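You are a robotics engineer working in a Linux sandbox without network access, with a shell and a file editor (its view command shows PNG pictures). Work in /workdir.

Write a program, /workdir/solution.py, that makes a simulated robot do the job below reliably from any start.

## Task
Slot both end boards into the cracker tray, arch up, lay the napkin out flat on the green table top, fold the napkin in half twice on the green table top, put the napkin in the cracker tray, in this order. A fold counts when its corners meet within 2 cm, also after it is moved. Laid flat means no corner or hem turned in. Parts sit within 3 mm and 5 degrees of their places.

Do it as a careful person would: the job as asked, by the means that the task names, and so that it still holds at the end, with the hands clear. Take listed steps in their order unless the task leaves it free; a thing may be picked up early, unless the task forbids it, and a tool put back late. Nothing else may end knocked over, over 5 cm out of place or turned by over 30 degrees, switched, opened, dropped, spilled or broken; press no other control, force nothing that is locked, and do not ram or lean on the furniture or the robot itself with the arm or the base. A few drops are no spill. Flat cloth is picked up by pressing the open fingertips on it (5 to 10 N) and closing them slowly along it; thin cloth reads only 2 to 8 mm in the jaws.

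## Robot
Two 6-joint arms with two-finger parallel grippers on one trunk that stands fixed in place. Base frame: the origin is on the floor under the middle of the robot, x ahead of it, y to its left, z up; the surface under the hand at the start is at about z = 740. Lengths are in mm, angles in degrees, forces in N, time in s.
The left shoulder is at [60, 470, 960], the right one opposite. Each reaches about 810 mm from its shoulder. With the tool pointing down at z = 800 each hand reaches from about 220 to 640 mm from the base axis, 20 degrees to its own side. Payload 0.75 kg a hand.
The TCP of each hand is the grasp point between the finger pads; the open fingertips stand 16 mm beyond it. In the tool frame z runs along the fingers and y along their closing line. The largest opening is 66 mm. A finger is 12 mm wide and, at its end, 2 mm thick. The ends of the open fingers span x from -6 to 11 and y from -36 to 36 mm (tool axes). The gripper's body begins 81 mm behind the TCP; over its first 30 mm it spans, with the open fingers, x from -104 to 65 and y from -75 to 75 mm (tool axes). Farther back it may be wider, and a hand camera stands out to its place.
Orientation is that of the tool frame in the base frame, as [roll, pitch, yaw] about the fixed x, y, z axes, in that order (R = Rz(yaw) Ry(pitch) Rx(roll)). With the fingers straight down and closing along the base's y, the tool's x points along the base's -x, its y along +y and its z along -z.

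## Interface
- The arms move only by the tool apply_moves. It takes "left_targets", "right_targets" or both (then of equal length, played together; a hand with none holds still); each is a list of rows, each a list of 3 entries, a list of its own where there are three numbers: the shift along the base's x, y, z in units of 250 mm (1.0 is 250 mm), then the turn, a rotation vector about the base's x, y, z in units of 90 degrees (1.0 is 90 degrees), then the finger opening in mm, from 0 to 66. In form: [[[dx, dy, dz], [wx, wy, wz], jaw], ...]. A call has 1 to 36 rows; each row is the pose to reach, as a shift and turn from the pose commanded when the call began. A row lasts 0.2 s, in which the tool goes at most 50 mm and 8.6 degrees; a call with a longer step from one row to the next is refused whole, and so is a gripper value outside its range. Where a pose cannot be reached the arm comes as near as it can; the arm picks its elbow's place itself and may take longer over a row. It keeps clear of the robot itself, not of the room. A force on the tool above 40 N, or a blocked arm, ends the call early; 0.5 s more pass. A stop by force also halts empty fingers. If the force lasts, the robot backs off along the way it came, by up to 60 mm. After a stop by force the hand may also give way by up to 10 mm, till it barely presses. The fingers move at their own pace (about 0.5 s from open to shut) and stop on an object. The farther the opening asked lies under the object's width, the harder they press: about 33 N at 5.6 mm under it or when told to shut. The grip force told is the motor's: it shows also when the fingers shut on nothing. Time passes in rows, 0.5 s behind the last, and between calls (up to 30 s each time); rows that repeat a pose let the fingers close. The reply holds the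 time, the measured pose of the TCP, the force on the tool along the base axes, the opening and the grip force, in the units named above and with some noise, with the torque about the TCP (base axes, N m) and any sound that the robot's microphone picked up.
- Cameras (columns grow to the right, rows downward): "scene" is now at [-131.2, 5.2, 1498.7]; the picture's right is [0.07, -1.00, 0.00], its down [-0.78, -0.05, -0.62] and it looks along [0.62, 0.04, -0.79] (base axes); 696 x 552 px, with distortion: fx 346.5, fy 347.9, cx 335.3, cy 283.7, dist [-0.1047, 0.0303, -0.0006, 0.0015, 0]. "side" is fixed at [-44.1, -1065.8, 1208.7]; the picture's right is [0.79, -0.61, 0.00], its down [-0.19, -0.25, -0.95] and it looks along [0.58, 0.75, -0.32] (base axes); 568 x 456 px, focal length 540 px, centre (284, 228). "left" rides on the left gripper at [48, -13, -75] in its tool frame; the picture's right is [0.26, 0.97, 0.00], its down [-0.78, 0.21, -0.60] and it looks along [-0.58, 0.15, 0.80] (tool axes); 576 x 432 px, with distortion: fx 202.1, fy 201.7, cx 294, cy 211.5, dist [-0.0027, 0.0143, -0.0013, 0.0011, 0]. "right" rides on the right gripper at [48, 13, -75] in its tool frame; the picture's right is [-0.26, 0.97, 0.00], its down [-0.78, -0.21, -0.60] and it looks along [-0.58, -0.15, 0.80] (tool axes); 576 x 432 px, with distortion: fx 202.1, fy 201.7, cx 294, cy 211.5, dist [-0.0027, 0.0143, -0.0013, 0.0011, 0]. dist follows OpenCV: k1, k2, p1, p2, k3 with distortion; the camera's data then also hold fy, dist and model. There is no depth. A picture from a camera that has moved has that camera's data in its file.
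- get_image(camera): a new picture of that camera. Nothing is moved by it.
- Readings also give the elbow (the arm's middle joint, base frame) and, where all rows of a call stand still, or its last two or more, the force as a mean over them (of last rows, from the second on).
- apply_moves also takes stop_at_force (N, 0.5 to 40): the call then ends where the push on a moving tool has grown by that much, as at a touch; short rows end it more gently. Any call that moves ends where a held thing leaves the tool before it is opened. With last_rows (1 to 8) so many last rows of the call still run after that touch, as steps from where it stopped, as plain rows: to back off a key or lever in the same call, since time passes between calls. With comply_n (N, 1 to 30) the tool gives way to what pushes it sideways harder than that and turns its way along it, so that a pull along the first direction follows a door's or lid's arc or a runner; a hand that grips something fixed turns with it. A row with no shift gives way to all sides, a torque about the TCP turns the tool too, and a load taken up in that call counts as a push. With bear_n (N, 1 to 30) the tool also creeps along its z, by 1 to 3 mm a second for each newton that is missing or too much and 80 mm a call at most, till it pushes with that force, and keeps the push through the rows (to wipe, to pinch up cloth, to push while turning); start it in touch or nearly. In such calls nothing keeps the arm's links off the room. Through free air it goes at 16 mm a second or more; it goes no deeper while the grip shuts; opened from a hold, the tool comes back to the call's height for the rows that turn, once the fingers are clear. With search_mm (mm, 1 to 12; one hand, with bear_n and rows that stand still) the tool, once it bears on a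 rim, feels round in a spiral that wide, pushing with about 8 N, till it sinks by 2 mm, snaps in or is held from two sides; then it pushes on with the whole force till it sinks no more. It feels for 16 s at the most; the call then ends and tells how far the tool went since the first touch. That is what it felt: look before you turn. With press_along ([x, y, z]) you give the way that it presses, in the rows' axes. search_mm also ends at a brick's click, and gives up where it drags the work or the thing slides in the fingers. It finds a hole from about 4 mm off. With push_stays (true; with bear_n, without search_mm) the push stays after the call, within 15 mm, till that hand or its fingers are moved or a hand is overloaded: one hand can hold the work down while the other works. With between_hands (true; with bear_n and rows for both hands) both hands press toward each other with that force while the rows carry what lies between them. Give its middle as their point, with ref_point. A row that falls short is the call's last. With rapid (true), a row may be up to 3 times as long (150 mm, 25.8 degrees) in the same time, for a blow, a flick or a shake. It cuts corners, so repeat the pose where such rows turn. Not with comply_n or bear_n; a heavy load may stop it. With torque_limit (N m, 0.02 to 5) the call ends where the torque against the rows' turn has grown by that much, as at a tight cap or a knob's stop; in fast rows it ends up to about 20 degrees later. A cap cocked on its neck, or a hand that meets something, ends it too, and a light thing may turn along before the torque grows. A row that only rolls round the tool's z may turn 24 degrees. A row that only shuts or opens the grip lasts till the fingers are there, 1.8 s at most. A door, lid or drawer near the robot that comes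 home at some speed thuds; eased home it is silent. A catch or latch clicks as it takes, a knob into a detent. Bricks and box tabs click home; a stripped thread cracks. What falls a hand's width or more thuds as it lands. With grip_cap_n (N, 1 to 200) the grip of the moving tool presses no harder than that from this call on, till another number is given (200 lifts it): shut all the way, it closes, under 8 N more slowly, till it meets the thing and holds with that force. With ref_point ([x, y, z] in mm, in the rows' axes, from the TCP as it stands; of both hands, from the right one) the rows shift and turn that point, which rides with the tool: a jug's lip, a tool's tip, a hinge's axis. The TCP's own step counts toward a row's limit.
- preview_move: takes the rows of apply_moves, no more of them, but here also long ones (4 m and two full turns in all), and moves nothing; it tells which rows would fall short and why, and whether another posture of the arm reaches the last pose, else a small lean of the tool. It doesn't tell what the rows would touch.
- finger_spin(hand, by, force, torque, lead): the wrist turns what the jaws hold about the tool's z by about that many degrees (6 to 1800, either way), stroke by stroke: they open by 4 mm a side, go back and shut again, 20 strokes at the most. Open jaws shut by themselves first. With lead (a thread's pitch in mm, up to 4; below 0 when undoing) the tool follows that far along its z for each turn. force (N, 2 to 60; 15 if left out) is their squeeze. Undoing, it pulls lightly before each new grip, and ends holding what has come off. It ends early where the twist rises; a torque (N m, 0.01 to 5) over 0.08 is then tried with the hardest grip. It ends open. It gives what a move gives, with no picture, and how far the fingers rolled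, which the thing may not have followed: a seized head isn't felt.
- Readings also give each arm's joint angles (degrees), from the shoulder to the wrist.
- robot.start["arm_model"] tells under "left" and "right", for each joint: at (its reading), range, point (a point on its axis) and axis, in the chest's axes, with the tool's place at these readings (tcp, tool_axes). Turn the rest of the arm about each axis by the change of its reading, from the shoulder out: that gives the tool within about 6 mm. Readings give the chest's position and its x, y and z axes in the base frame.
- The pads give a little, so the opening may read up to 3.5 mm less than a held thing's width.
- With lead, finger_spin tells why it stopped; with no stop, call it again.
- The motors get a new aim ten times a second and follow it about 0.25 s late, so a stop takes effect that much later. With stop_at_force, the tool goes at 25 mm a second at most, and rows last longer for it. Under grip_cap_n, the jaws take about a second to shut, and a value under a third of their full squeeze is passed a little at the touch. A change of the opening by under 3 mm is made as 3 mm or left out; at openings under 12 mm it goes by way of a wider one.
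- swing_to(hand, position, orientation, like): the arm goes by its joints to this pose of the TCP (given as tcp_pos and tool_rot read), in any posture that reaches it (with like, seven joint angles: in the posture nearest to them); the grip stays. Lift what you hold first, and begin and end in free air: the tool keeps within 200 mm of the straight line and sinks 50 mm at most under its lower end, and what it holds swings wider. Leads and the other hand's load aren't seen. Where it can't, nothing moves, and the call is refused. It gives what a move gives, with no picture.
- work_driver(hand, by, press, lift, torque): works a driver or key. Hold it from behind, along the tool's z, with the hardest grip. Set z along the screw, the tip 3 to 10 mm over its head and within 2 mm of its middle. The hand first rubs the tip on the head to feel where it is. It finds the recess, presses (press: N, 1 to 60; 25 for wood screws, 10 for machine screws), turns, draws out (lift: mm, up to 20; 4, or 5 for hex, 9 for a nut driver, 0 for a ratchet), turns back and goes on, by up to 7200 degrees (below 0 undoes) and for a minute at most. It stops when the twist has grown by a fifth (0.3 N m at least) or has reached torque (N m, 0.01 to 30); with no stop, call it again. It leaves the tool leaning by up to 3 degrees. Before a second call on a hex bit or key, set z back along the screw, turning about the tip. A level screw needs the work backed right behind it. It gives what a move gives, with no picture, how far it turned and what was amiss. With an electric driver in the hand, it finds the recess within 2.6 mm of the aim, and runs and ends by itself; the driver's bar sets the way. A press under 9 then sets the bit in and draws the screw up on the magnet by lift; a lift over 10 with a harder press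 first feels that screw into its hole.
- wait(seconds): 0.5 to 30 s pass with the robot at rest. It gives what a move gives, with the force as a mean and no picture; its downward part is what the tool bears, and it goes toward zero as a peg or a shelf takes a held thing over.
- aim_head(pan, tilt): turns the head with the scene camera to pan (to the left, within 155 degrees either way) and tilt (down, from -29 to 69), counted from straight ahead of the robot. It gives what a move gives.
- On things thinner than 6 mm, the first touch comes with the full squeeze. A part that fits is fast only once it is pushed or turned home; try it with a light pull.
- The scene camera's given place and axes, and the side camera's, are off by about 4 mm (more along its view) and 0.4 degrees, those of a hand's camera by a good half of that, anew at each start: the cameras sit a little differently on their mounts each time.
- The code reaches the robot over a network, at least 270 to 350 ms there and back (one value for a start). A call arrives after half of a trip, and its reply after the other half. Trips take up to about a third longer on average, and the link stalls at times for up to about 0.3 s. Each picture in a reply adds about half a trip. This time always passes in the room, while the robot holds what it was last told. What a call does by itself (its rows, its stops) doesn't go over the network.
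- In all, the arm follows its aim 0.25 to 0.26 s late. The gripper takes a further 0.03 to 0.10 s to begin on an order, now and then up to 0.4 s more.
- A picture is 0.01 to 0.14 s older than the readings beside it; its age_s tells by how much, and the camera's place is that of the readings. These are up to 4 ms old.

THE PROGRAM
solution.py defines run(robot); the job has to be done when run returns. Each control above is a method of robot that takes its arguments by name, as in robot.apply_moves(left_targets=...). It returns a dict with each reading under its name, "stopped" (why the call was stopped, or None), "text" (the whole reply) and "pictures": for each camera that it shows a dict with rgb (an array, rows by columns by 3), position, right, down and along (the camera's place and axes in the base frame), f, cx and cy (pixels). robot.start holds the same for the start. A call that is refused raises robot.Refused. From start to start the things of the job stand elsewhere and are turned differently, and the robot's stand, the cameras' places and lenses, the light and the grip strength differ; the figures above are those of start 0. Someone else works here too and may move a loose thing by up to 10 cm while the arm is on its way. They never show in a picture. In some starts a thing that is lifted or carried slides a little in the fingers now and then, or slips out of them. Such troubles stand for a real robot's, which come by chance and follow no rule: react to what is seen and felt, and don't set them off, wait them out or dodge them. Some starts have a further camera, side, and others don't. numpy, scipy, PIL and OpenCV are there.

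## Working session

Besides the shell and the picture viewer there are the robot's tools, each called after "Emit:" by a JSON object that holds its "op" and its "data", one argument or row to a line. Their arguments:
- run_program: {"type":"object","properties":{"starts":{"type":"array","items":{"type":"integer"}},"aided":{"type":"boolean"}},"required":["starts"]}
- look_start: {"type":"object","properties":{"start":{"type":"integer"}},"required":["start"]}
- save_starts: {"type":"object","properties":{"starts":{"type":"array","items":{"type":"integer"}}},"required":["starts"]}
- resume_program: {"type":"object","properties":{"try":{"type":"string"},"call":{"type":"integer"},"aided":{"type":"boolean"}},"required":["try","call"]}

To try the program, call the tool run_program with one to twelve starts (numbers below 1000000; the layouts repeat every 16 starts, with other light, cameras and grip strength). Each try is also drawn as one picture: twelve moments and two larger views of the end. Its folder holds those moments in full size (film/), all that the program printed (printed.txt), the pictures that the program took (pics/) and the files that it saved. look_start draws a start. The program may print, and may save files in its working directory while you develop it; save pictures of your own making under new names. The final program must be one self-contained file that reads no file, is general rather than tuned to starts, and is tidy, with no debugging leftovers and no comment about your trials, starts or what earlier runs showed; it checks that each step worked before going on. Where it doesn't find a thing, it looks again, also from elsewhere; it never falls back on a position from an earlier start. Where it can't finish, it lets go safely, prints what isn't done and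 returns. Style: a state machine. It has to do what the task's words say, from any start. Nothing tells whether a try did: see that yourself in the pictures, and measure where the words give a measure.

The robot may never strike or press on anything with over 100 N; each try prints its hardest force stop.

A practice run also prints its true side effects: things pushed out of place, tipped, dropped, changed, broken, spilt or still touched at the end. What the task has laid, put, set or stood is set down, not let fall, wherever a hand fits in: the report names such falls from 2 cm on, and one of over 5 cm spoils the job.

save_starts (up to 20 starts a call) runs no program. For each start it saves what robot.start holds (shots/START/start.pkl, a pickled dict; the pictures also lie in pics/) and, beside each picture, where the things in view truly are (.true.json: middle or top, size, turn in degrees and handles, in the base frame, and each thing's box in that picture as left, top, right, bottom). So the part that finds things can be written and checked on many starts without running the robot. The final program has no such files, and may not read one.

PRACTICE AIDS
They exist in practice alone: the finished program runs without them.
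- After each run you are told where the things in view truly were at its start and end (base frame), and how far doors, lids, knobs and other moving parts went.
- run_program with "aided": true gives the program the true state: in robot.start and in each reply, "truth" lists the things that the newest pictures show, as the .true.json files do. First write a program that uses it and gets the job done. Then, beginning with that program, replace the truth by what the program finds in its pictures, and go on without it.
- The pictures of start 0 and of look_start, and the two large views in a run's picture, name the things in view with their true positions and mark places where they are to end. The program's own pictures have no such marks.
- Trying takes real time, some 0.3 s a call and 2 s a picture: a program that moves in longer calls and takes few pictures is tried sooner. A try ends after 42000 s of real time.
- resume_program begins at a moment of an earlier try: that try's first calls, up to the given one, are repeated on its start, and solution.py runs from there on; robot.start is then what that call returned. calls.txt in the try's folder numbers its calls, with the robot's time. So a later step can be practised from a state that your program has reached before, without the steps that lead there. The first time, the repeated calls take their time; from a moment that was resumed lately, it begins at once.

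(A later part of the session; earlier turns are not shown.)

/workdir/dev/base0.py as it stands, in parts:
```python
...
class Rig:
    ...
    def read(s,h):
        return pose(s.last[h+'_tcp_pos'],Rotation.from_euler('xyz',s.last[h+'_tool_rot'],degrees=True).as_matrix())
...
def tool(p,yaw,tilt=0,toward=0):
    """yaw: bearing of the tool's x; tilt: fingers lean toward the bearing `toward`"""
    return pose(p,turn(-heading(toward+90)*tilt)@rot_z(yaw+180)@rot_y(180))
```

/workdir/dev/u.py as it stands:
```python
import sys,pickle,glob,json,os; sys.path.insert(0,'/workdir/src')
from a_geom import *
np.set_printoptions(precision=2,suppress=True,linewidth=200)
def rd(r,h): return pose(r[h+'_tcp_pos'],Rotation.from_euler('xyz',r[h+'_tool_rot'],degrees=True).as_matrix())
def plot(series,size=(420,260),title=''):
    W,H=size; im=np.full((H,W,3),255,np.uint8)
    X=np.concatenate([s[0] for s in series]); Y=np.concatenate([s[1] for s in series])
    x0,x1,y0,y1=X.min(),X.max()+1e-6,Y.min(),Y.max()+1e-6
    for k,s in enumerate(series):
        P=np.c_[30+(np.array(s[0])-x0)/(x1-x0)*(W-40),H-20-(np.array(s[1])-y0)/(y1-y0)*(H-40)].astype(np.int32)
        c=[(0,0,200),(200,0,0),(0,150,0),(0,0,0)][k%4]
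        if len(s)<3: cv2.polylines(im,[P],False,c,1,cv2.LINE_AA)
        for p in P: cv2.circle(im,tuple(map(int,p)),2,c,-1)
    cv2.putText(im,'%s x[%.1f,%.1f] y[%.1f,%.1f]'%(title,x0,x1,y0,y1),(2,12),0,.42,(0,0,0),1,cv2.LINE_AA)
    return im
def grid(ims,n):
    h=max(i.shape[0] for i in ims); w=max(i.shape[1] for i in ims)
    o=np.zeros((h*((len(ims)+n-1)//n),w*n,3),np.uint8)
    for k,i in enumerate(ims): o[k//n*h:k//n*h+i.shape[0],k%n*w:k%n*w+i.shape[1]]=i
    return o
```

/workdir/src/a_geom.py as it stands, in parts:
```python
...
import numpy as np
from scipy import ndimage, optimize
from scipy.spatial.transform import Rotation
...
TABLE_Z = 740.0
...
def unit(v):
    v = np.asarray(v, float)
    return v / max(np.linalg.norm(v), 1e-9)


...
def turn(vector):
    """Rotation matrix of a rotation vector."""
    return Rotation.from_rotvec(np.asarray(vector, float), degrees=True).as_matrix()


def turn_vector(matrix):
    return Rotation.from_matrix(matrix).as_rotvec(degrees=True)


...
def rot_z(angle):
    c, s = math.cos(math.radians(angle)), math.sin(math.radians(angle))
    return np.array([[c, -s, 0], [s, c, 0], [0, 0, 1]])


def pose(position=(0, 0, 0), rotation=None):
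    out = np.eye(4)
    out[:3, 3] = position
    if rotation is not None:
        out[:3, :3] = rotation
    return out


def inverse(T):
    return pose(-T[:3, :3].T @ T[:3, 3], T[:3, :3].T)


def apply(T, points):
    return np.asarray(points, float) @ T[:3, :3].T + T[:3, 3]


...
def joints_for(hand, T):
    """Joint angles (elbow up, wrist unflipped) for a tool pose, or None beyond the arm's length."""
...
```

View /workdir/v/a.png

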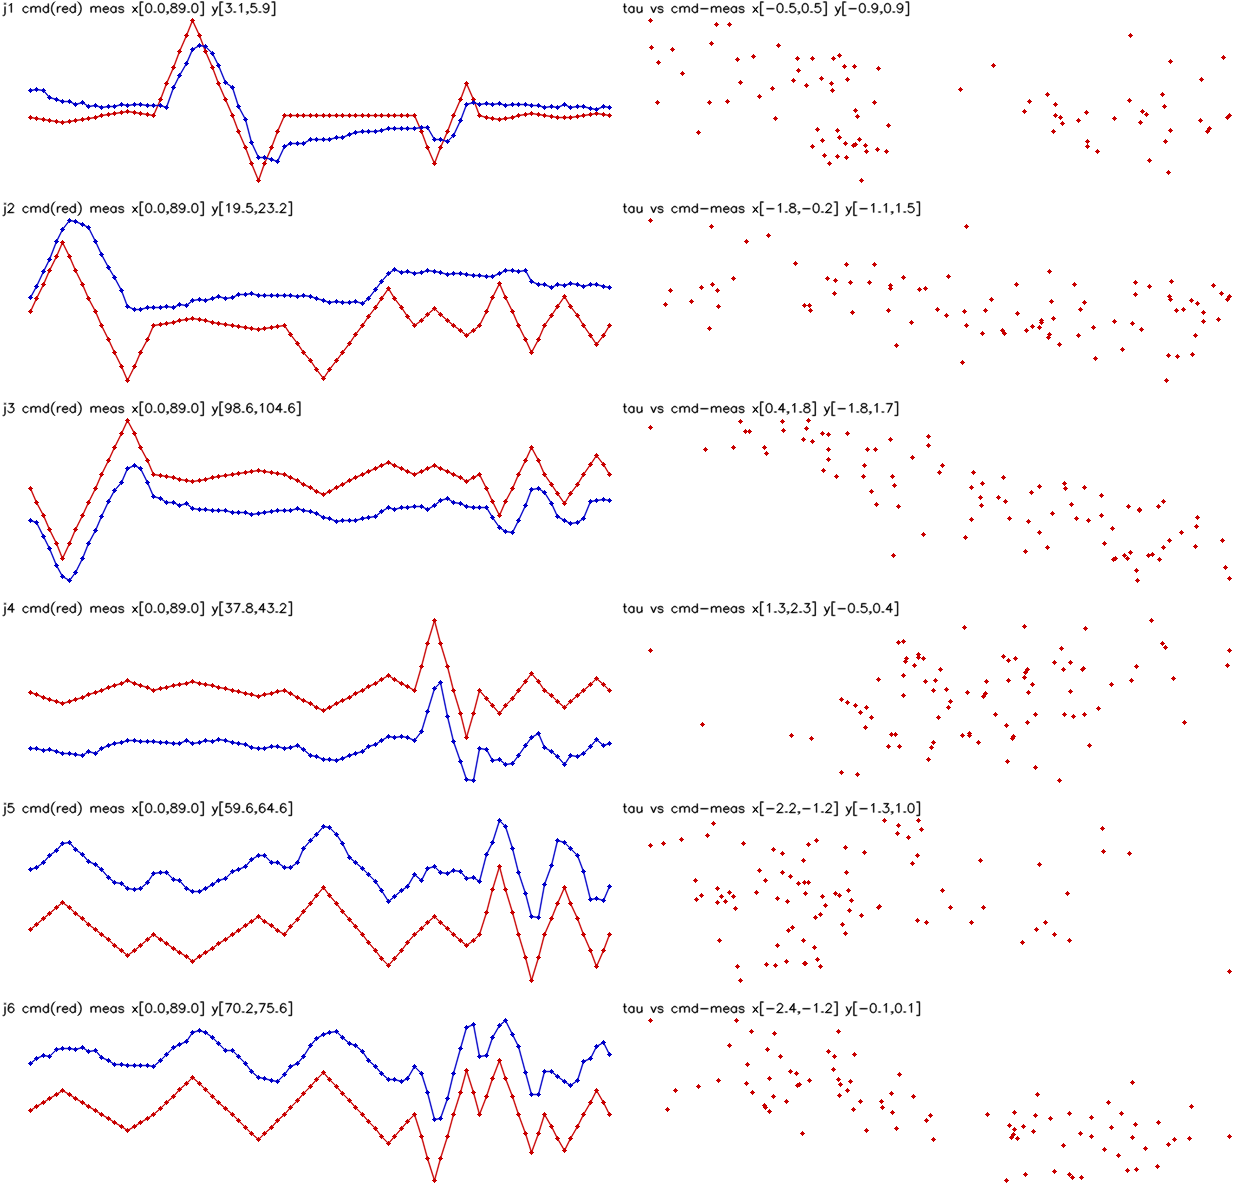

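```bash
cd /workdir
cat > dev/t3.py <<'EOF'
from u import *
L=pickle.load(open('/workdir/runs/004_start5/log.pkl','rb'))
ims=[r['pictures']['right']['rgb'][:,:,::-1] for t,r,c,_ in L if 'right' in r.get('pictures',{})]
cv2.imwrite('/workdir/v/a.png',cv2.resize(grid(ims[:12],4),None,fx=.72,fy=.72,interpolation=cv2.INTER_AREA))
# colour statistics
for s in range(16):
    d=pickle.load(open(f'/workdir/shots/{s}/start.pkl','rb')); p=d['pictures']['scene']
    T=json.load(open(f'/workdir/shots/{s}/pics/000_scene.true.json'))['things']
    def px(P):
        c=np.array([p['right'],p['down'],p['along']])@(np.array(P)-p['position']); x=c[:2]/c[2]; r=x@x; x=x*(1+p['dist'][0]*r+p['dist'][1]*r*r)
        u,v=int(p['cx']+p['f']*x[0]),int(p['cy']+p['fy']*x[1]); q=np.log(p['rgb'][v-1:v+2,u-1:u+2].reshape(-1,3).mean(0)+1)
        return np.array([q[0]-q[1],q[1]-q[2],np.exp(q[1])])
    tr=T[0]['centre']; b=[t for t in T if t['name']=='end board'][0]['centre']
    print(s,'table',px([400,20,740]),px([650,-450,740]),'tray',px([tr[0],tr[1],748]),'board',px([b[0]-5,b[1],785]),'plate',px([50,0,880]))
EOF
cd dev; python3 t3.py; grep -a "^[0-9-]" ../runs/004_start5/printed.txt | tr '\n' ' '
```

```text
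0 table [ -0.16   0.23 136.56] [ -0.14   0.21 151.89] tray [  0.19   0.32 163.78] board [ 0.32  0.45 45.  ] plate [-0.01 -0.01 66.89]
1 table [ -0.17   0.22 137.33] [ -0.15   0.2  154.33] tray [  0.2    0.39 137.56] board [ 0.28  0.41 40.  ] plate [-0.04 -0.02 67.67]
2 table [ -0.09   0.29 140.44] [ -0.09   0.29 134.89] tray [  0.27   0.45 148.89] board [ 0.38  0.5  40.67] plate [ 0.05  0.05 69.33]
3 table [ -0.14   0.26 138.33] [ -0.13   0.26 135.67] tray [  0.24   0.44 137.22] board [ 0.33  0.46 40.56] plate [ 0.01  0.02 75.33]
4 table [ -0.12   0.31 121.  ] [ -0.12   0.32 122.11] tray [  0.28   0.47 113.22] board [ 0.34  0.54 32.44] plate [ 0.04  0.06 59.  ]
5 table [ -0.15   0.2  129.  ] [ -0.15   0.23 133.44] tray [  0.23   0.37 134.33] board [ 0.3   0.41 42.  ] plate [ 0.   -0.03 66.89]
6 table [ -0.15   0.22 124.44] [ -0.14   0.23 132.67] tray [  0.22   0.39 135.56] board [ 0.34  0.43 44.78] plate [-0.01 -0.01 61.78]
7 table [ -0.1    0.26 140.  ] [ -0.05   0.25 147.56] tray [  0.26   0.38 151.56] board [ 0.37  0.43 50.44] plate [ 0.05  0.04 74.33]
8 table [ -0.14   0.24 145.11] [ -0.14   0.26 146.44] tray [  0.21   0.37 147.  ] board [ 0.33  0.46 47.56] plate [-0.01  0.03 74.56]
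9 table [ -0.13   0.2  119.78] [ -0.14   0.21 122.78] tray [  0.21   0.31 137.56] board [ 0.33  0.39 44.89] plate [ 0.02 -0.05 56.11]
10 table [ -0.16   0.19 127.22] [ -0.17   0.21 125.33] tray [  0.21   0.38 131.22] board [ 0.28  0.42 43.  ] plate [-0.02 -0.04 61.67]
11 table [ -0.11   0.26 113.89] [ -0.08   0.27 125.11] tray [  0.26   0.42 125.22] board [ 0.39  0.47 33.56] plate [ 0.06  0.01 55.22]
12 table [ -0.13   0.18 114.22] [ -0.12   0.18 130.22] tray [  0.19   0.21 166.22] board [ 0.36  0.41 33.67] plate [ 0.02 -0.05 61.89]
13 table [ -0.12   0.22 137.22] [ -0.12   0.24 134.33] tray [  0.25   0.41 132.78] board [ 0.35  0.48 36.67] plate [ 0.03 -0.01 70.11]
14 table [ -0.08   0.28 154.78] [ -0.08   0.27 158.89] tray [  0.24   0.39 172.89] board [ 0.35  0.47 61.56] plate [ 0.05  0.05 75.89]
15 table [ -0.14   0.23 119.89] [ -0.13   0.22 122.78] tray [  0.23   0.38 127.33] board [ 0.32  0.41 42.22] plate [ 0.01 -0.02 59.11]
54.70478533266294 55.38578600994529 39.08506273142862 41.895183149744504 37.59328297469019 41.53292229203389 27.773689154658285 28.081736486941473 23.13110262063931 53.12691401858158 57.27662043930451 46.3308952069614 57.27662043930451 49.252965627917916 
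```

View /workdir/v/a.png

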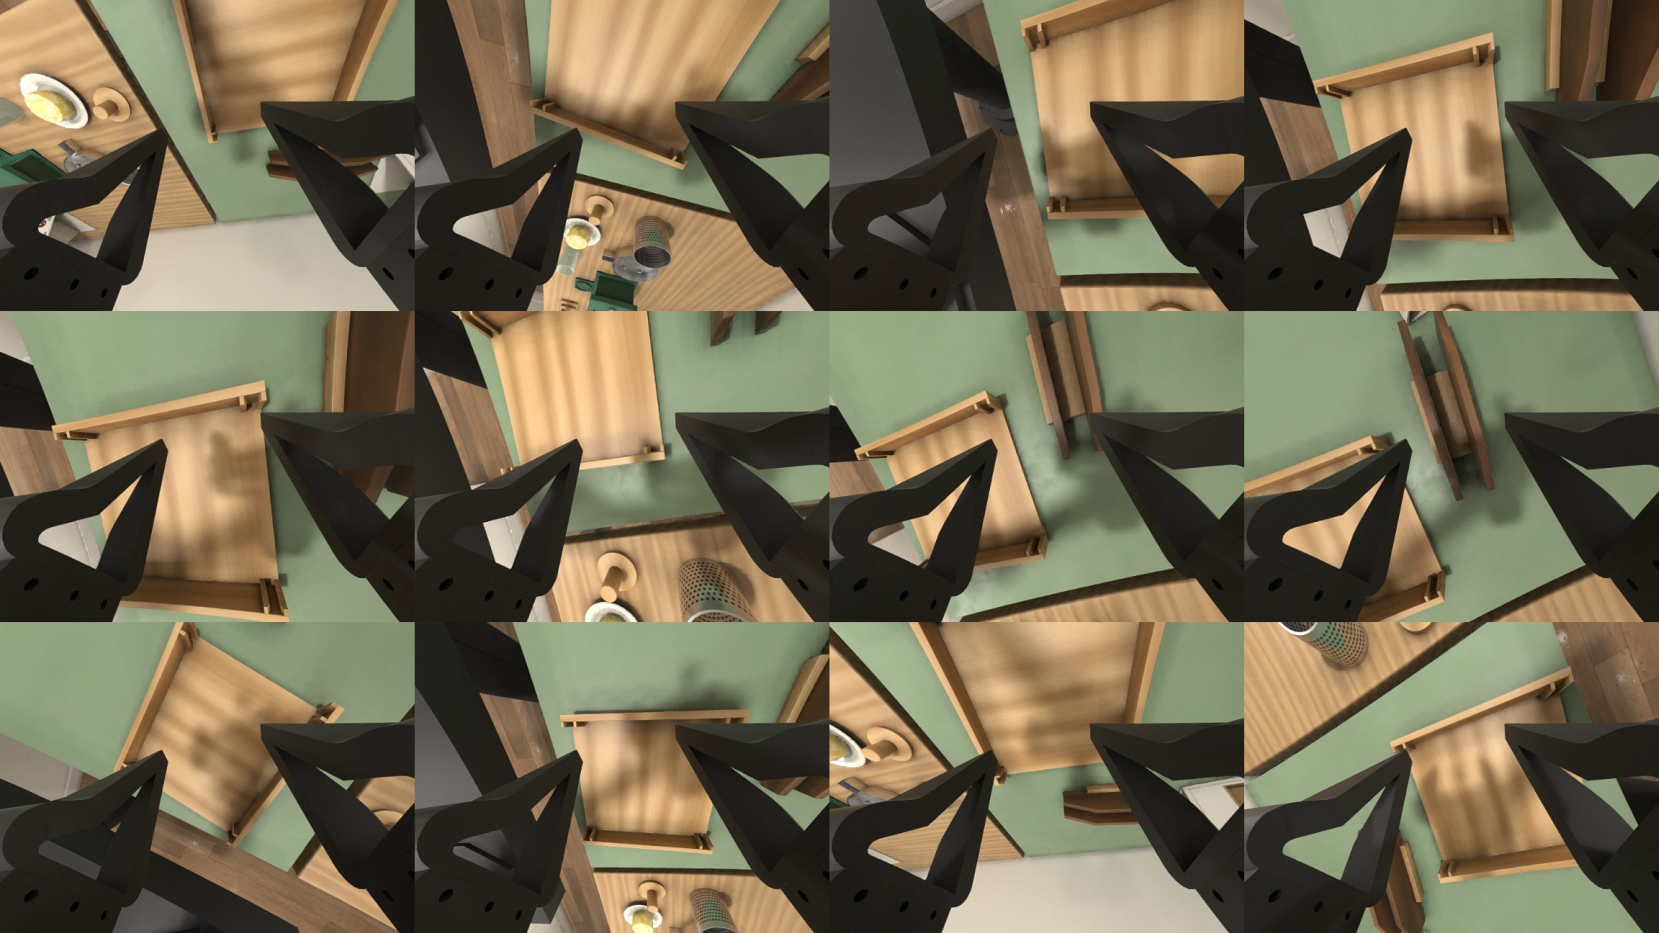

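```bash
cd /workdir; sed -i 's/^from scipy import ndimage, optimize/from scipy import ndimage, optimize, spatial/' src/a_geom.py
cat > src/b_fit.py <<'EOF'


# ---------------------------------------------------------------- pictures and fitting of solid models

class Frame:
    """A pose to be estimated: a guess in its parent's axes, and how far (mm, degrees) it may be off."""

    def __init__(self, guess, shift=0.0, twist=0.0, parent=None):
        self.guess, self.parent, self.change = guess, parent, np.zeros(6)
        self.spread = np.maximum(np.r_[np.broadcast_to(shift, 3), np.broadcast_to(twist, 3)], 1e-3)
        self.error = self.spread

    @property
    def local(self):
        return self.guess @ pose(self.change[:3], turn(self.change[3:]))

    @property
    def world(self):
        return self.local if self.parent is None else self.parent.world @ self.local

    def chain(self):
        return [self] + ([] if self.parent is None else self.parent.chain())


class Shot:
    """One picture, its lens and the frame of its camera."""

    def __init__(self, picture, frame):
        self.frame = frame
        self.rgb = np.asarray(picture["rgb"], np.float32)
        self.focal = np.array([picture["f"], picture.get("fy", picture["f"])], float)
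        self.centre = np.array([picture["cx"], picture["cy"]], float)
        self.dist = np.asarray(picture.get("dist", np.zeros(5)), float)
        self.hidden = np.zeros(self.rgb.shape[:2], np.uint8)
        self.smooth = cv2.GaussianBlur(self.rgb, (0, 0), 0.7)
        log = np.log(self.smooth + 4)
        red, yellow, light = log[..., 0] - log[..., 1], log[..., 1] - log[..., 2], self.smooth[..., 1]
        lit = light > 45
        green = lit & (red < np.percentile(red[lit], 2) + 0.07) if lit.any() else ~lit
        self.table_rgb = np.median(self.smooth[green], axis=0)
        self.red = red - np.median(red[green])
        self.yellow = yellow - np.median(yellow[green])
        self.light = light / np.median(light[green])

    def lens(self, local):
        """Pixels of points given in the camera's axes."""
        x, y = (local[..., :2] / np.maximum(local[..., 2:], 1.0)).T
        k1, k2, p1, p2, _ = self.dist
        r = np.minimum(x * x + y * y, 3.5)
        k = 1 + k1 * r + k2 * r * r
        bent = [x * k + 2 * p1 * x * y + p2 * (r + 2 * x * x), y * k + 2 * p2 * x * y + p1 * (r + 2 * y * y)]
        return np.array(bent).T * self.focal + self.centre

    def pixels(self, points):
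        return self.lens(apply(inverse(self.frame.world), points))

    def rays(self, pixels):
        K = np.array([[self.focal[0], 0, self.centre[0]], [0, self.focal[1], self.centre[1]], [0, 0, 1]])
        flat = cv2.undistortPoints(np.asarray(pixels, float).reshape(-1, 1, 2), K, self.dist)[:, 0]
        return np.c_[flat, np.ones(len(flat))] @ self.frame.world[:3, :3].T

    def on_level(self, pixels, z=TABLE_Z):
        eye, rays = self.frame.world[:3, 3], self.rays(pixels)
        return eye + rays * ((z - eye[2]) / np.minimum(rays[:, 2], -1e-3))[:, None]

    def sample(self, image, pixels, outside=0):
        pixels = np.asarray(pixels, np.float32)
        return cv2.remap(image, pixels[..., 0], pixels[..., 1], cv2.INTER_LINEAR,
                         borderMode=cv2.BORDER_CONSTANT, borderValue=outside)

    def clear(self, pixels):
        """Which of these pixels lie in the picture and are not covered by the robot."""
        return self.sample(self.hidden, pixels, 255) == 0

    def hide(self, points, margin):
        """Marks the outline of a convex part of the robot as covered."""
        local = apply(inverse(self.frame.world), points)
        local[:, 2] = np.maximum(local[:, 2], 12.0)
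        hull = cv2.convexHull(np.clip(self.lens(local), -3000, 3000).astype(np.int32))
        cv2.fillConvexPoly(self.hidden, hull, 255)
        cv2.polylines(self.hidden, [hull], True, 255, 2 * margin)


def box(xs, ys, zs):
    return np.array([[x, y, z] for x in xs for y in ys for z in zs], float)


class Solid:
    """A union of convex parts, with points spread along its edges."""

    def __init__(self, parts, pitch=5.0):
        self.parts, self.planes, ends = parts, [], []
        for part in parts:
            hull = spatial.ConvexHull(part)
            self.planes.append(np.unique(hull.equations.round(6), axis=0))
            for i, others in enumerate(hull.neighbors):
                for j in others:
                    if j > i and hull.equations[i, :3] @ hull.equations[j, :3] < 0.995:
                        ends.append(part[np.intersect1d(hull.simplices[i], hull.simplices[j])])
        points, along = [], []
        for a, b in ends:
            length = np.linalg.norm(b - a)
            count = max(int(length / pitch), 2 if length > 7 else 1)
            points += [a + (b - a) * (k + 0.5) / count for k in range(count)]
            along += [unit(b - a)] * count
        points, along = np.array(points), np.array(along)
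        first = np.array([unit(np.cross(a, [0.31, 0.57, 0.76])) for a in along])
        filled = sum(self.contains(points + 0.2 * (math.cos(a) * first + math.sin(a) * np.cross(along, first)))
                     for a in np.arange(48) * math.pi / 24 + 0.01) / 48
        ridge = filled < 0.485
        self.points, self.along = points[ridge], along[ridge]

    def contains(self, points):
        return np.any([(points @ p[:, :3].T + p[:, 3]).max(axis=1) < 0 for p in self.planes], axis=0)

    def depth(self, eye, rays):
        """For each ray the multiple of it at which it enters the solid (inf where it misses)."""
        nearest = np.full(len(rays), np.inf)
        for planes in self.planes:
            rate = rays @ planes[:, :3].T
            rate[np.abs(rate) < 1e-9] = 1e-9
            cross = -(planes[:, :3] @ eye + planes[:, 3]) / rate
            enter = np.where(rate < 0, cross, 0).max(axis=1)
            leave = np.where(rate > 0, cross, np.inf).min(axis=1)
            nearest = np.where(enter < leave, np.minimum(nearest, enter), nearest)
        return nearest


class Body:
    """A solid at a frame."""

    def __init__(self, solid, frame):
        self.solid, self.frame = solid, frame

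    def depth(self, eye, rays):
        back = inverse(self.frame.world)
        return self.solid.depth(apply(back, eye), rays @ back[:3, :3].T)


class Edges:
    """The edge points of a body that one picture can show, and where the picture has them."""

    def __init__(self, shot, body, scene):
        self.shot, self.body = shot, body
        T, camera = body.frame.world, shot.frame.world
        points, eye = apply(T, body.solid.points), camera[:3, 3]
        along = body.solid.along @ T[:3, :3].T
        rays, at = points - eye, shot.pixels(points)
        tangent = shot.pixels(points + along) - at
        stretch = np.linalg.norm(tangent, axis=1)
        keep = (rays @ camera[:3, 2] > 15) & shot.clear(at[None])[0]
        keep &= stretch > 0.25 * shot.focal[0] / np.linalg.norm(rays, axis=1)
        keep &= np.min([b.depth(eye, rays) for b in scene], axis=0) > 1 - 0.6 / np.linalg.norm(rays, axis=1)
        self.local, self.at = body.solid.points[keep], at[keep]
        self.tangent = tangent[keep] / stretch[keep, None]
        self.normal = self.tangent[:, ::-1] * [1, -1]
        self.density = np.minimum(stretch[keep] * 2.5, 1.0)
        self.scene, self.found, self.weight = scene, self.at, np.zeros(len(self.at))

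    def profiles(self, image, steps):
        spots = self.at[:, None] + steps[None, :, None] * self.normal[:, None]
        values = sum(self.shot.sample(image, spots + k * self.tangent[:, None]) for k in (-1, 0, 1)) / 3
        return values, self.shot.clear(spots)

    def seek_outline(self, reach, likeness):
        """Finds where the outline leaves the body's colour."""
        eye = self.shot.frame.world[:3, 3]
        free = [np.isinf(np.min([b.depth(eye, self.shot.rays(self.at + side * 2.0 * self.normal))
                                 for b in self.scene], axis=0)) for side in (1, -1)]
        self.normal = self.normal * np.where(free[0], 1, -1)[:, None]
        steps = np.arange(-reach - 3, reach + 3.1)
        values, clear = self.profiles(likeness, steps)
        drop = ndimage.correlate1d(values, np.array([1, 1, 1, 0, -1, -1, -1]) / 3, axis=1)
        drop = np.where(ndimage.minimum_filter1d(clear, 7, axis=1), drop, 0)[:, 3:-3]
        best = np.argmax(drop * (1 - 0.4 * (steps[3:-3] / reach) ** 2), axis=1)
        self.found = self.at + steps[3:-3][best, None] * self.normal
        self.weight = (free[0] != free[1]) * (drop[np.arange(len(best)), best] > 0.35) * self.density

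    def seek_edge(self, reach):
        """Finds the nearest clear step in colour or brightness."""
        steps = np.arange(-reach - 1.0, reach + 1.01, 0.5)
        values, clear = self.profiles(self.shot.smooth, steps)
        step = (values[:, 2:] - values[:, :-2]) / (np.median(values[..., 1], axis=1)[:, None, None] + 30)
        size = np.sqrt(step.mean(axis=2) ** 2 + 4 * (step[..., 0] - step[..., 1]) ** 2)
        left, mid, right = size[:, :-2], size[:, 1:-1], size[:, 2:]
        peak = (mid > left) & (mid >= right) & ndimage.minimum_filter1d(clear, 5, axis=1)[:, 2:-2]
        offset = steps[2:-2] + 0.25 * (right - left) / np.maximum(2 * mid - left - right, 1e-6)
        score = np.where(peak, np.sqrt(mid) / (1 + (offset / (0.6 * reach)) ** 2), 0)
        rows, best = np.arange(len(score)), np.argmax(score, axis=1)
        self.found = self.at + np.where(peak, offset, 0)[rows, best, None] * self.normal
        self.weight = peak[rows, best] * np.clip((mid[rows, best] - 0.015) / 0.05, 0, 1) * self.density

    def misses(self):
        at = self.shot.pixels(apply(self.body.frame.world, self.local))
        return np.sum((at - self.found) * self.normal, axis=1)

    def agreement(self, within=0.8):
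        """The share of the edge points that the picture confirms."""
        hit = (self.weight > 0.3 * self.density) & (np.abs(self.misses()) < within)
        return float(np.sum(hit * self.density) / max(np.sum(self.density), 12.0))

    def slopes(self, frames):
        """How the misses change with the frames."""
        points = apply(self.body.frame.world, self.local)
        at = self.shot.pixels(points)
        pull = np.stack([np.sum((self.shot.pixels(points + 0.1 * e) - at) * self.normal, axis=1) / 0.1
                         for e in np.eye(3)], axis=1)
        return frame_slopes(frames, points, pull, self.body.frame, self.shot.frame)


def frame_slopes(frames, points, pull, carrier, camera):
    """Slopes of measures that grow along pull as points on the carrier move against the camera."""
    J = np.zeros((len(points), 6 * len(frames)))
    for sign, chain in ((1, carrier.chain()), (-1, camera.chain())):
        for frame in chain:
            k, T = 6 * frames.index(frame), frame.world
            J[:, k:k + 3] += sign * pull @ T[:3, :3] @ turn(frame.change[3:]).T
            J[:, k + 3:k + 6] += sign * np.radians(np.cross(points - T[:3, 3], pull) @ T[:3, :3])
    return J


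def adjust(measures, scale):
    """Moves all frames so that the measures' misses (of about this size in pixels) get least."""
    frames = list({id(f): f for m in measures for f in m.shot.frame.chain() + m.body.frame.chain()}.values())
    prior = 1 / np.concatenate([f.spread for f in frames]) ** 2
    for _ in range(4):
        H, g = np.diag(prior), prior * np.concatenate([f.change for f in frames])
        for measure in measures:
            miss, J = measure.misses(), measure.slopes(frames)
            weight = measure.weight / (1 + (miss / scale) ** 2) ** 2 / (2 * scale) ** 2
            H, g = H + J.T @ (J * weight[:, None]), g + J.T @ (weight * miss)
        doubt = np.linalg.inv(H)
        for frame, step, error in zip(frames, (doubt @ g).reshape(-1, 6), np.sqrt(np.diag(doubt)).reshape(-1, 6)):
            frame.change, frame.error = frame.change - step, error


def wood_likeness(shot):
    return np.clip((shot.red - 0.10) / 0.18, 0, 1)


def fit(shots, bodies, others=(), outline=(), edge=(3, 2, 1.5), likeness=wood_likeness):
    """Fits the bodies to the pictures: first by their outlines, then by all edges, within these reaches."""
    scene, measures = list(bodies) + list(others), []
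    for coarse, reach in [(True, r) for r in outline] + [(False, r) for r in edge]:
        measures = [m for m in (Edges(s, b, scene) for s in shots for b in bodies) if len(m.at)]
        for measure in measures:
            if coarse:
                measure.seek_outline(reach, likeness(measure.shot))
            else:
                measure.seek_edge(reach)
        if measures:
            adjust(measures, reach * (0.6 if coarse else 0.4))
    found = {(m.shot, m.body): m.agreement() for m in measures}
    return np.array([[found.get((s, b), 0.0) for b in bodies] for s in shots])
EOF
cat > dev/v.py <<'EOF'
from u import *
exec(open('/workdir/src/b_fit.py').read())
def camT(p):
    R=np.column_stack([p['right'],p['down'],p['along']]); u,_,v=np.linalg.svd(R); return pose(p['position'],u@v)
def draw(shot,bodies,others=(),k=2,crop=None):
    im=cv2.resize(shot.rgb[:,:,::-1].astype(np.uint8),None,fx=k,fy=k,interpolation=cv2.INTER_CUBIC)
    for c in cv2.findContours(shot.hidden,cv2.RETR_LIST,cv2.CHAIN_APPROX_NONE)[0]: cv2.polylines(im,[c*k],True,(255,128,0),1)
    A=[]
    for b in bodies:
        e=Edges(shot,b,list(bodies)+list(others))
        if not len(e.at): continue
        e.seek_edge(1.5); A.append(e.at)
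        for p,w,m in zip(e.at,e.weight/e.density,e.misses()):
            cv2.circle(im,tuple(np.round(((p+.5)*k-.5)*16).astype(int)),14,(255,255,0) if w>.3 and abs(m)<.8 else (0,0,255),-1,cv2.LINE_AA,4)
    if crop and A:
        A=np.vstack(A); a=np.maximum((A.min(0)-crop)*k,0).astype(int); b=((A.max(0)+crop)*k).astype(int); im=im[a[1]:b[1],a[0]:b[0]]
    return im
EOF
cat > dev/t4.py <<'EOF'
from v import *
# triangulate finger points (left camera) from openings 66, 30, 2.1
L=pickle.load(open('/workdir/runs/003_start0/log.pkl','rb'))
s=pickle.load(open('/workdir/shots/0/start.pkl','rb'))
for h in('left','right'):
    M=inverse(rd(s,h))@camT(s['pictures'][h]); print(M)
M=inverse(rd(s,'left'))@camT(s['pictures']['left'])
sh=Shot(s['pictures']['left'],Frame(M))
def tri(obs,sign):
    f=lambda P:np.concatenate([sh.pixels(np.array([P+[0,sign*g/2,0]]))[0]-uv for g,uv in obs])
    r=optimize.least_squares(f,[0,0,0.]); return r.x,np.abs(r.fun).max().round(1)
print('tipA',tri([(66,(228,142)),(30,(268,151)),(2.1,(298,160))],-1))
print('tipA2',tri([(66,(228,162)),(30,(268,168))],-1))
print('tipB',tri([(66,(366,177)),(30,(330,168))],1))
print('tipB2',tri([(66,(358,195)),(30,(324,185))],1))
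print('baseB',tri([(66,(396,372)),(30,(338,358)),(2.1,(301,358))],1))
print('baseA',tri([(66,(117,352)),(30,(195,355))],-1))
print('kneeA',tri([(66,(60,141)),(30,(160,163)),(2.1,(232,172))],-1))
print('kneeB',tri([(66,(490,244)),(30,(440,228)),(2.1,(395,215))],1))
print('cylA',tri([(30,(45,140)),(2.1,(165,165))],-1))
print('cylB',tri([(30,(520,243)),(2.1,(475,225))],1))
EOF
cd dev; python3 t4.py
```

```text
[[  0.26  -0.78  -0.58  47.47]
 [  0.97   0.21   0.15 -12.75]
 [  0.    -0.6    0.8  -75.26]
 [  0.     0.     0.     1.  ]]
[[ -0.26  -0.78  -0.58  47.24]
 [  0.97  -0.2   -0.15  13.09]
 [  0.    -0.6    0.8  -75.59]
 [  0.     0.     0.     1.  ]]
tipA (array([12.71, -0.83, 14.47]), np.float64(0.9))
tipA2 (array([ 5.19,  0.51, 12.06]), np.float64(1.7))
tipB (array([13.89, -2.01, 10.98]), np.float64(0.0))
tipB2 (array([ 4.71, -1.8 , 10.23]), np.float64(0.9))
baseB (array([-21.3 ,   5.74, -52.67]), np.float64(4.2))
baseA (array([-18.81,  -6.96, -55.47]), np.float64(1.4))
kneeA (array([ 24.  , -20.31, -34.88]), np.float64(5.2))
kneeB (array([ 20.67,  22.25, -31.15]), np.float64(4.1))
cylA (array([ 31.23, -26.44, -48.45]), np.float64(1.4))
cylB (array([ 25.88,  39.15, -36.2 ]), np.float64(3.9))
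```

```bash
cd /workdir; cat > dev/models0.py <<'EOF'
FINGER = [np.vstack([box([-1, 12], [-1, 3], [16]), box([-21], [-1, 10], [-54]), box([22], [-1, 24], [-32]), box([24], [-1, 30], [-62])]),
          np.vstack([box([-25, 22], [4, 58], [-70, -40]), box([29], [8, 44], [-70, -46])])]
def hide_fingers(shot,tool,gap):
    for side in (1,-1):
        for part in FINGER: shot.hide(apply(tool,(part+[0,gap/2,0])*[1,side,1]),7)
def tray_solid(tw=10,rp=8,a=5,b=16,c=21,ch=2,cd=6,t=8,rh=42):
    parts=[box([-125,125],[-128,128],[0,t])]
    for sx in(1,-1):
        parts.append(box([sx*(125-tw),sx*125],[-128,128],[0,42]))
        for sy in(1,-1):
            xs=[sx*(126-tw),sx*(125-tw-rp)]
            parts.append(np.vstack([box(xs,[sy*128,sy*(128-a)],[1,rh-cd]),box(xs,[sy*128,sy*(128-a+ch)],[rh])]))
            parts.append(np.vstack([box(xs,[sy*(128-c),sy*(128-b)],[1,rh-cd]),box(xs,[sy*(128-c),sy*(128-b-ch)],[rh])]))
    return Solid(parts)
def board_solid(he=34,k=38,th=10):
    return Solid([np.vstack([box([-114,114],[-th/2,th/2],[0,he]),box([-k,k],[-th/2,th/2],[58])])],4)
def rack_solid(w=12,c=22):
    return Solid([box([-60,60],[-38,38],[0,6]),box([-60,60],[-38,-c-w/2],[0,18]),box([-60,60],[38,c+w/2],[0,18]),box([-60,60],[-c+w/2,c-w/2],[0,18])])
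EOF
cat > dev/t5.py <<'EOF'
from v import *
exec(open('models0.py').read())
import time
L=pickle.load(open('/workdir/runs/004_start5/log.pkl','rb'))
TR=tray_solid(); ims=[]; out=[]
for t,r,c,_ in L:
    if 'time' in r: last=r
    if 'right' in r.get('pictures',{}):
        p=r['pictures']['right']; tool=rd(last,'right')
        t0=time.time()
        hf=Frame(tool,6,4); sh=Shot(p,Frame(inverse(tool)@camT(p),parent=hf)); hide_fingers(sh,tool,66)
        tb=Body(TR,Frame(pose([412,-325,740],rot_z(-97))))
        ag=fit([sh],[tb],outline=(30,20,10,5))
        E=hf.world; print(len(ims),ag,'dp',E[:3,3]-tool[:3,3],'dr',turn_vector(E[:3,:3]@tool[:3,:3].T),'q',joints_for('right',tool).round(0),'dq',joints_for('right',E)-joints_for('right',tool),'%.2f'%(time.time()-t0))
        ims.append(draw(sh,[tb],k=2)); out.append((p,tool,E))
pickle.dump(out,open('cal5.pkl','wb'))
cv2.imwrite('/workdir/v/a.png',grid([ims[i][:620,:1000] for i in (2,4,0,9)],2))
EOF
cd dev; python3 t5.py
```

```text
0 [[0.94]] dp [ 4.   -0.5  -0.07] dr [-2.3  -1.19 -3.59] q [ 10.   2. 107.  -1.  72.  11.] dq [ 1.18  0.33 -0.34 -2.6  -0.52  5.63] 0.12
1 [[0.88]] dp [-2.5  -0.95 -1.06] dr [-3.87 -0.97 -3.08] q [  7.  14. 102.  13.  72.  61.] dq [ 1.66 -1.17  1.38 -3.42 -1.81  6.07] 0.15
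2 [[0.7]] dp [-6.36 -2.66 -7.16] dr [-2.41  2.02 -2.25] q [  6.  -2. 137.  45.  52.  66.] dq [ 1.02 -0.19  1.03 -2.15 -1.57  4.82] 0.09
3 [[0.78]] dp [-5.34 -3.24 -7.38] dr [-2.23  1.82 -2.87] q [ 5. 28. 92. 38. 65. 76.] dq [ 0.43 -0.52  1.66 -1.86 -1.66  4.02] 0.10
4 [[0.8]] dp [-5.44 -2.14 -6.93] dr [-2.23  1.59 -2.74] q [11. 33. 91. 40. 59. 79.] dq [ 0.64 -0.47  1.55 -1.9  -1.71  4.22] 0.10
5 [[0.88]] dp [-8.05 -1.02 -2.16] dr [-3.08  1.33 -2.7 ] q [-11.  30.  89.  34.  75.  67.] dq [ 0.71 -2.08  2.89 -2.31 -2.58  3.94] 0.09
6 [[0.81]] dp [-4.08 -0.33 -7.72] dr [-2.36  1.95 -3.35] q [ 3. 43. 63. 35. 71. 92.] dq [ 0.82 -0.71  1.9  -2.49 -1.83  4.63] 0.11
7 [[0.78]] dp [-4.03 -1.69 -4.91] dr [-0.69  0.96 -3.48] q [ 9. 43. 63. 32. 57. 96.] dq [ 0.48 -1.22  2.85 -1.44 -2.52  3.73] 0.10
8 [[0.83]] dp [-5.62  1.09 -4.18] dr [-0.79  0.56 -2.92] q [ 12.  -4. 127.  25.  35. 133.] dq [ 1.68 -0.62  1.32 -3.69 -1.66  6.87] 0.10
9 [[0.82]] dp [-1.49 -4.15 -4.66] dr [-2.26 -0.16 -3.46] q [ 26.  15. 100.  21.  63.  97.] dq [ 0.66 -0.5   1.22 -2.44 -1.45  4.96] 0.10
10 [[0.96]] dp [ 5.08 -1.05 -0.66] dr [-1.53 -1.64 -3.32] q [ 23.  10. 105.  -1.  66.  23.] dq [ 0.59  0.32 -0.28 -2.2  -0.78  4.87] 0.08
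11 [[0.84]] dp [ 5.1   4.9  -0.51] dr [-2.11 -3.41 -2.65] q [ 26.  18. 102. -24.  80. -45.] dq [ 1.36  0.99 -0.84 -2.02  0.11  5.73] 0.07
12 [[0.91]] dp [ 5.1  -1.22 -0.73] dr [-1.59 -1.59 -3.33] q [ 23.  10. 105.  -1.  66.  23.] dq [ 0.59  0.37 -0.32 -2.23 -0.7   4.89] 0.08
13 [[0.82]] dp [-4.14 -2.62 -7.61] dr [-2.45  2.14 -2.61] q [  5.  21. 101.  39.  63.  74.] dq [ 0.62 -0.05  0.82 -2.31 -1.14  4.61] 0.12
```

View /workdir/v/a.png

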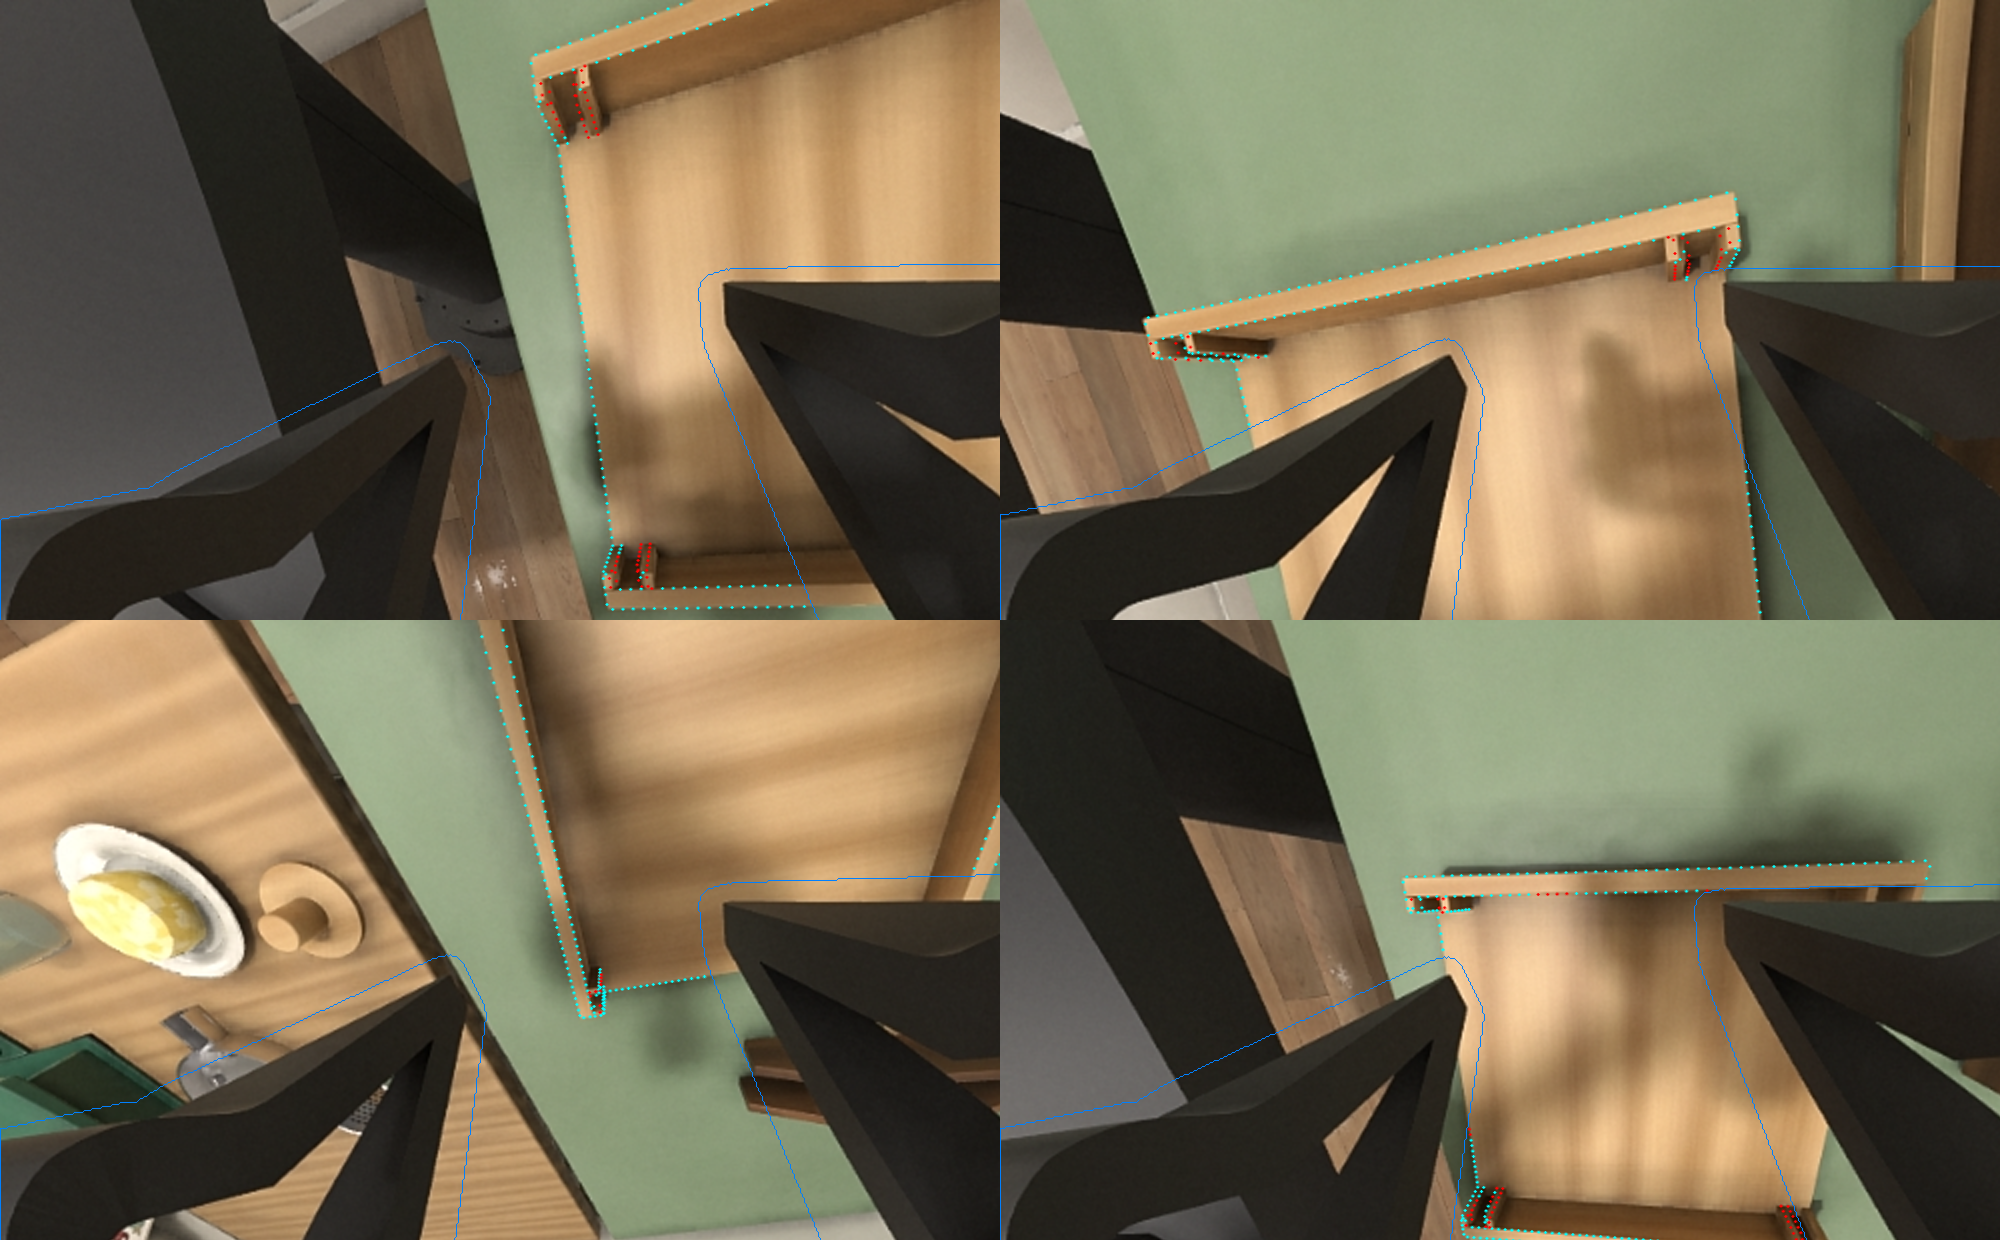

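```bash
cd /workdir/dev; cat > t6.py <<'EOF'
from v import *
exec(open('models0.py').read())
shots=[]
def load(run,trayp,yaw,boards,byaw,skip=()):
    L=pickle.load(open(f'/workdir/runs/{run}/log.pkl','rb')); i=0
    for e in L:
        r=e[1]
        if 'time' in r: last=r
        if 'right' in r.get('pictures',{}):
            p=r['pictures']['right']; tool=rd(last,'right')
            hf=Frame(tool,6,4); sh=Shot(p,Frame(inverse(tool)@camT(p),parent=hf)); hide_fingers(sh,tool,66)
            tp=[t for t in r['truth'] if t['name']=='cracker tray' and 'centre' in t][0]['centre']
            tf=Frame(pose([tp[0],tp[1],740],rot_z(yaw)))
            rf=Frame(pose([boards[0],boards[1],740],rot_z(byaw)),[2,2,0],[0,0,1])
            shots.append((sh,tf,rf))
load('004_start5',None,-97,(655.5,-237.5),-101); load('003_start0',None,-8,(633.5,-297),-100)
tp=dict(tw=10,rp=8,a=6,b=17,c=23,ch=2,cd=6,t=8,rh=42); bp=dict(he=34,k=38,th=10,c=22); rp=dict(w=12,c=22)
def bodies(tf,rf,S):
    return [Body(S[0],tf),Body(S[2],rf)]+[Body(S[1],Frame(pose([0,s*bp['c'],6]),parent=rf)) for s in(1,-1)]
def solids(): return tray_solid(**tp),board_solid(bp['he'],bp['k'],bp['th']),rack_solid(**rp)
def score(which):
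    S=solids(); tot=n=0
    for sh,tf,rf in shots:
        B=bodies(tf,rf,S)
        for b in [B[i] for i in which]:
            e=Edges(sh,b,B)
            if len(e.at)<3: continue
            e.seek_edge(2); tot+=np.sum(e.weight*np.exp(-(e.misses()/.6)**2)); n+=e.density.sum()
    return tot/n
for it in range(3):
    S=solids()
    for sh,tf,rf in shots:
        B=bodies(tf,rf,S); ag=fit([sh],B[:1],B[1:],outline=(30,20,10,5) if it==0 else ()); ag=fit([sh],B,outline=(6,) if it==0 else ())
    for D,which in((tp,[0]),(bp,[2,3]),(rp,[1])):
        for k in D:
            v0=D[k]; st=[1,.5,.25][it]*(3 if k in('he','k') else 1); sc=[]
            for d in range(-2,3): D[k]=v0+d*st; sc.append(score(which) if D[k]>0 else 0)
            D[k]=v0+(np.argmax(sc)-2)*st
        print(D,max(sc))
S=solids()
cv2.imwrite('/workdir/v/a.png',grid([draw(shots[i][0],bodies(*shots[i][1:],S),k=4)[y*4:y*4+560,x*4:x*4+900] for i,x,y in((16,170,200),(18,110,10),(7,170,20),(15,190,170))],2))
EOF
time python3 t6.py
```

```text
{'tw': np.int64(10), 'rp': np.int64(8), 'a': np.int64(6), 'b': np.int64(17), 'c': np.int64(24), 'ch': np.int64(2), 'cd': np.int64(6), 't': np.int64(8), 'rh': np.int64(42)} 0.8095633178375775
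{'he': np.int64(37), 'k': np.int64(44), 'th': np.int64(10), 'c': np.int64(22)} 0.5655370701332985
{'w': np.int64(13), 'c': np.int64(22)} 0.6945061910412663
{'tw': np.float64(10.0), 'rp': np.float64(8.0), 'a': np.float64(6.0), 'b': np.float64(17.5), 'c': np.float64(24.0), 'ch': np.float64(2.0), 'cd': np.float64(6.5), 't': np.float64(8.0), 'rh': np.float64(42.0)} 0.8233595718174916
{'he': np.float64(37.0), 'k': np.float64(47.0), 'th': np.float64(10.0), 'c': np.float64(22.0)} 0.6801486893212833
{'w': np.float64(13.0), 'c': np.float64(22.0)} 0.745175851252728
{'tw': np.float64(9.75), 'rp': np.float64(8.0), 'a': np.float64(6.0), 'b': np.float64(17.5), 'c': np.float64(23.75), 'ch': np.float64(2.0), 'cd': np.float64(6.25), 't': np.float64(8.0), 'rh': np.float64(42.0)} 0.8446000536164853
{'he': np.float64(36.25), 'k': np.float64(48.5), 'th': np.float64(9.75), 'c': np.float64(22.0)} 0.7454619561429615
{'w': np.float64(13.0), 'c': np.float64(22.0)} 0.755131124905793
real	1m21.384s
user	1m20.671s
sys	0m0.492s
```

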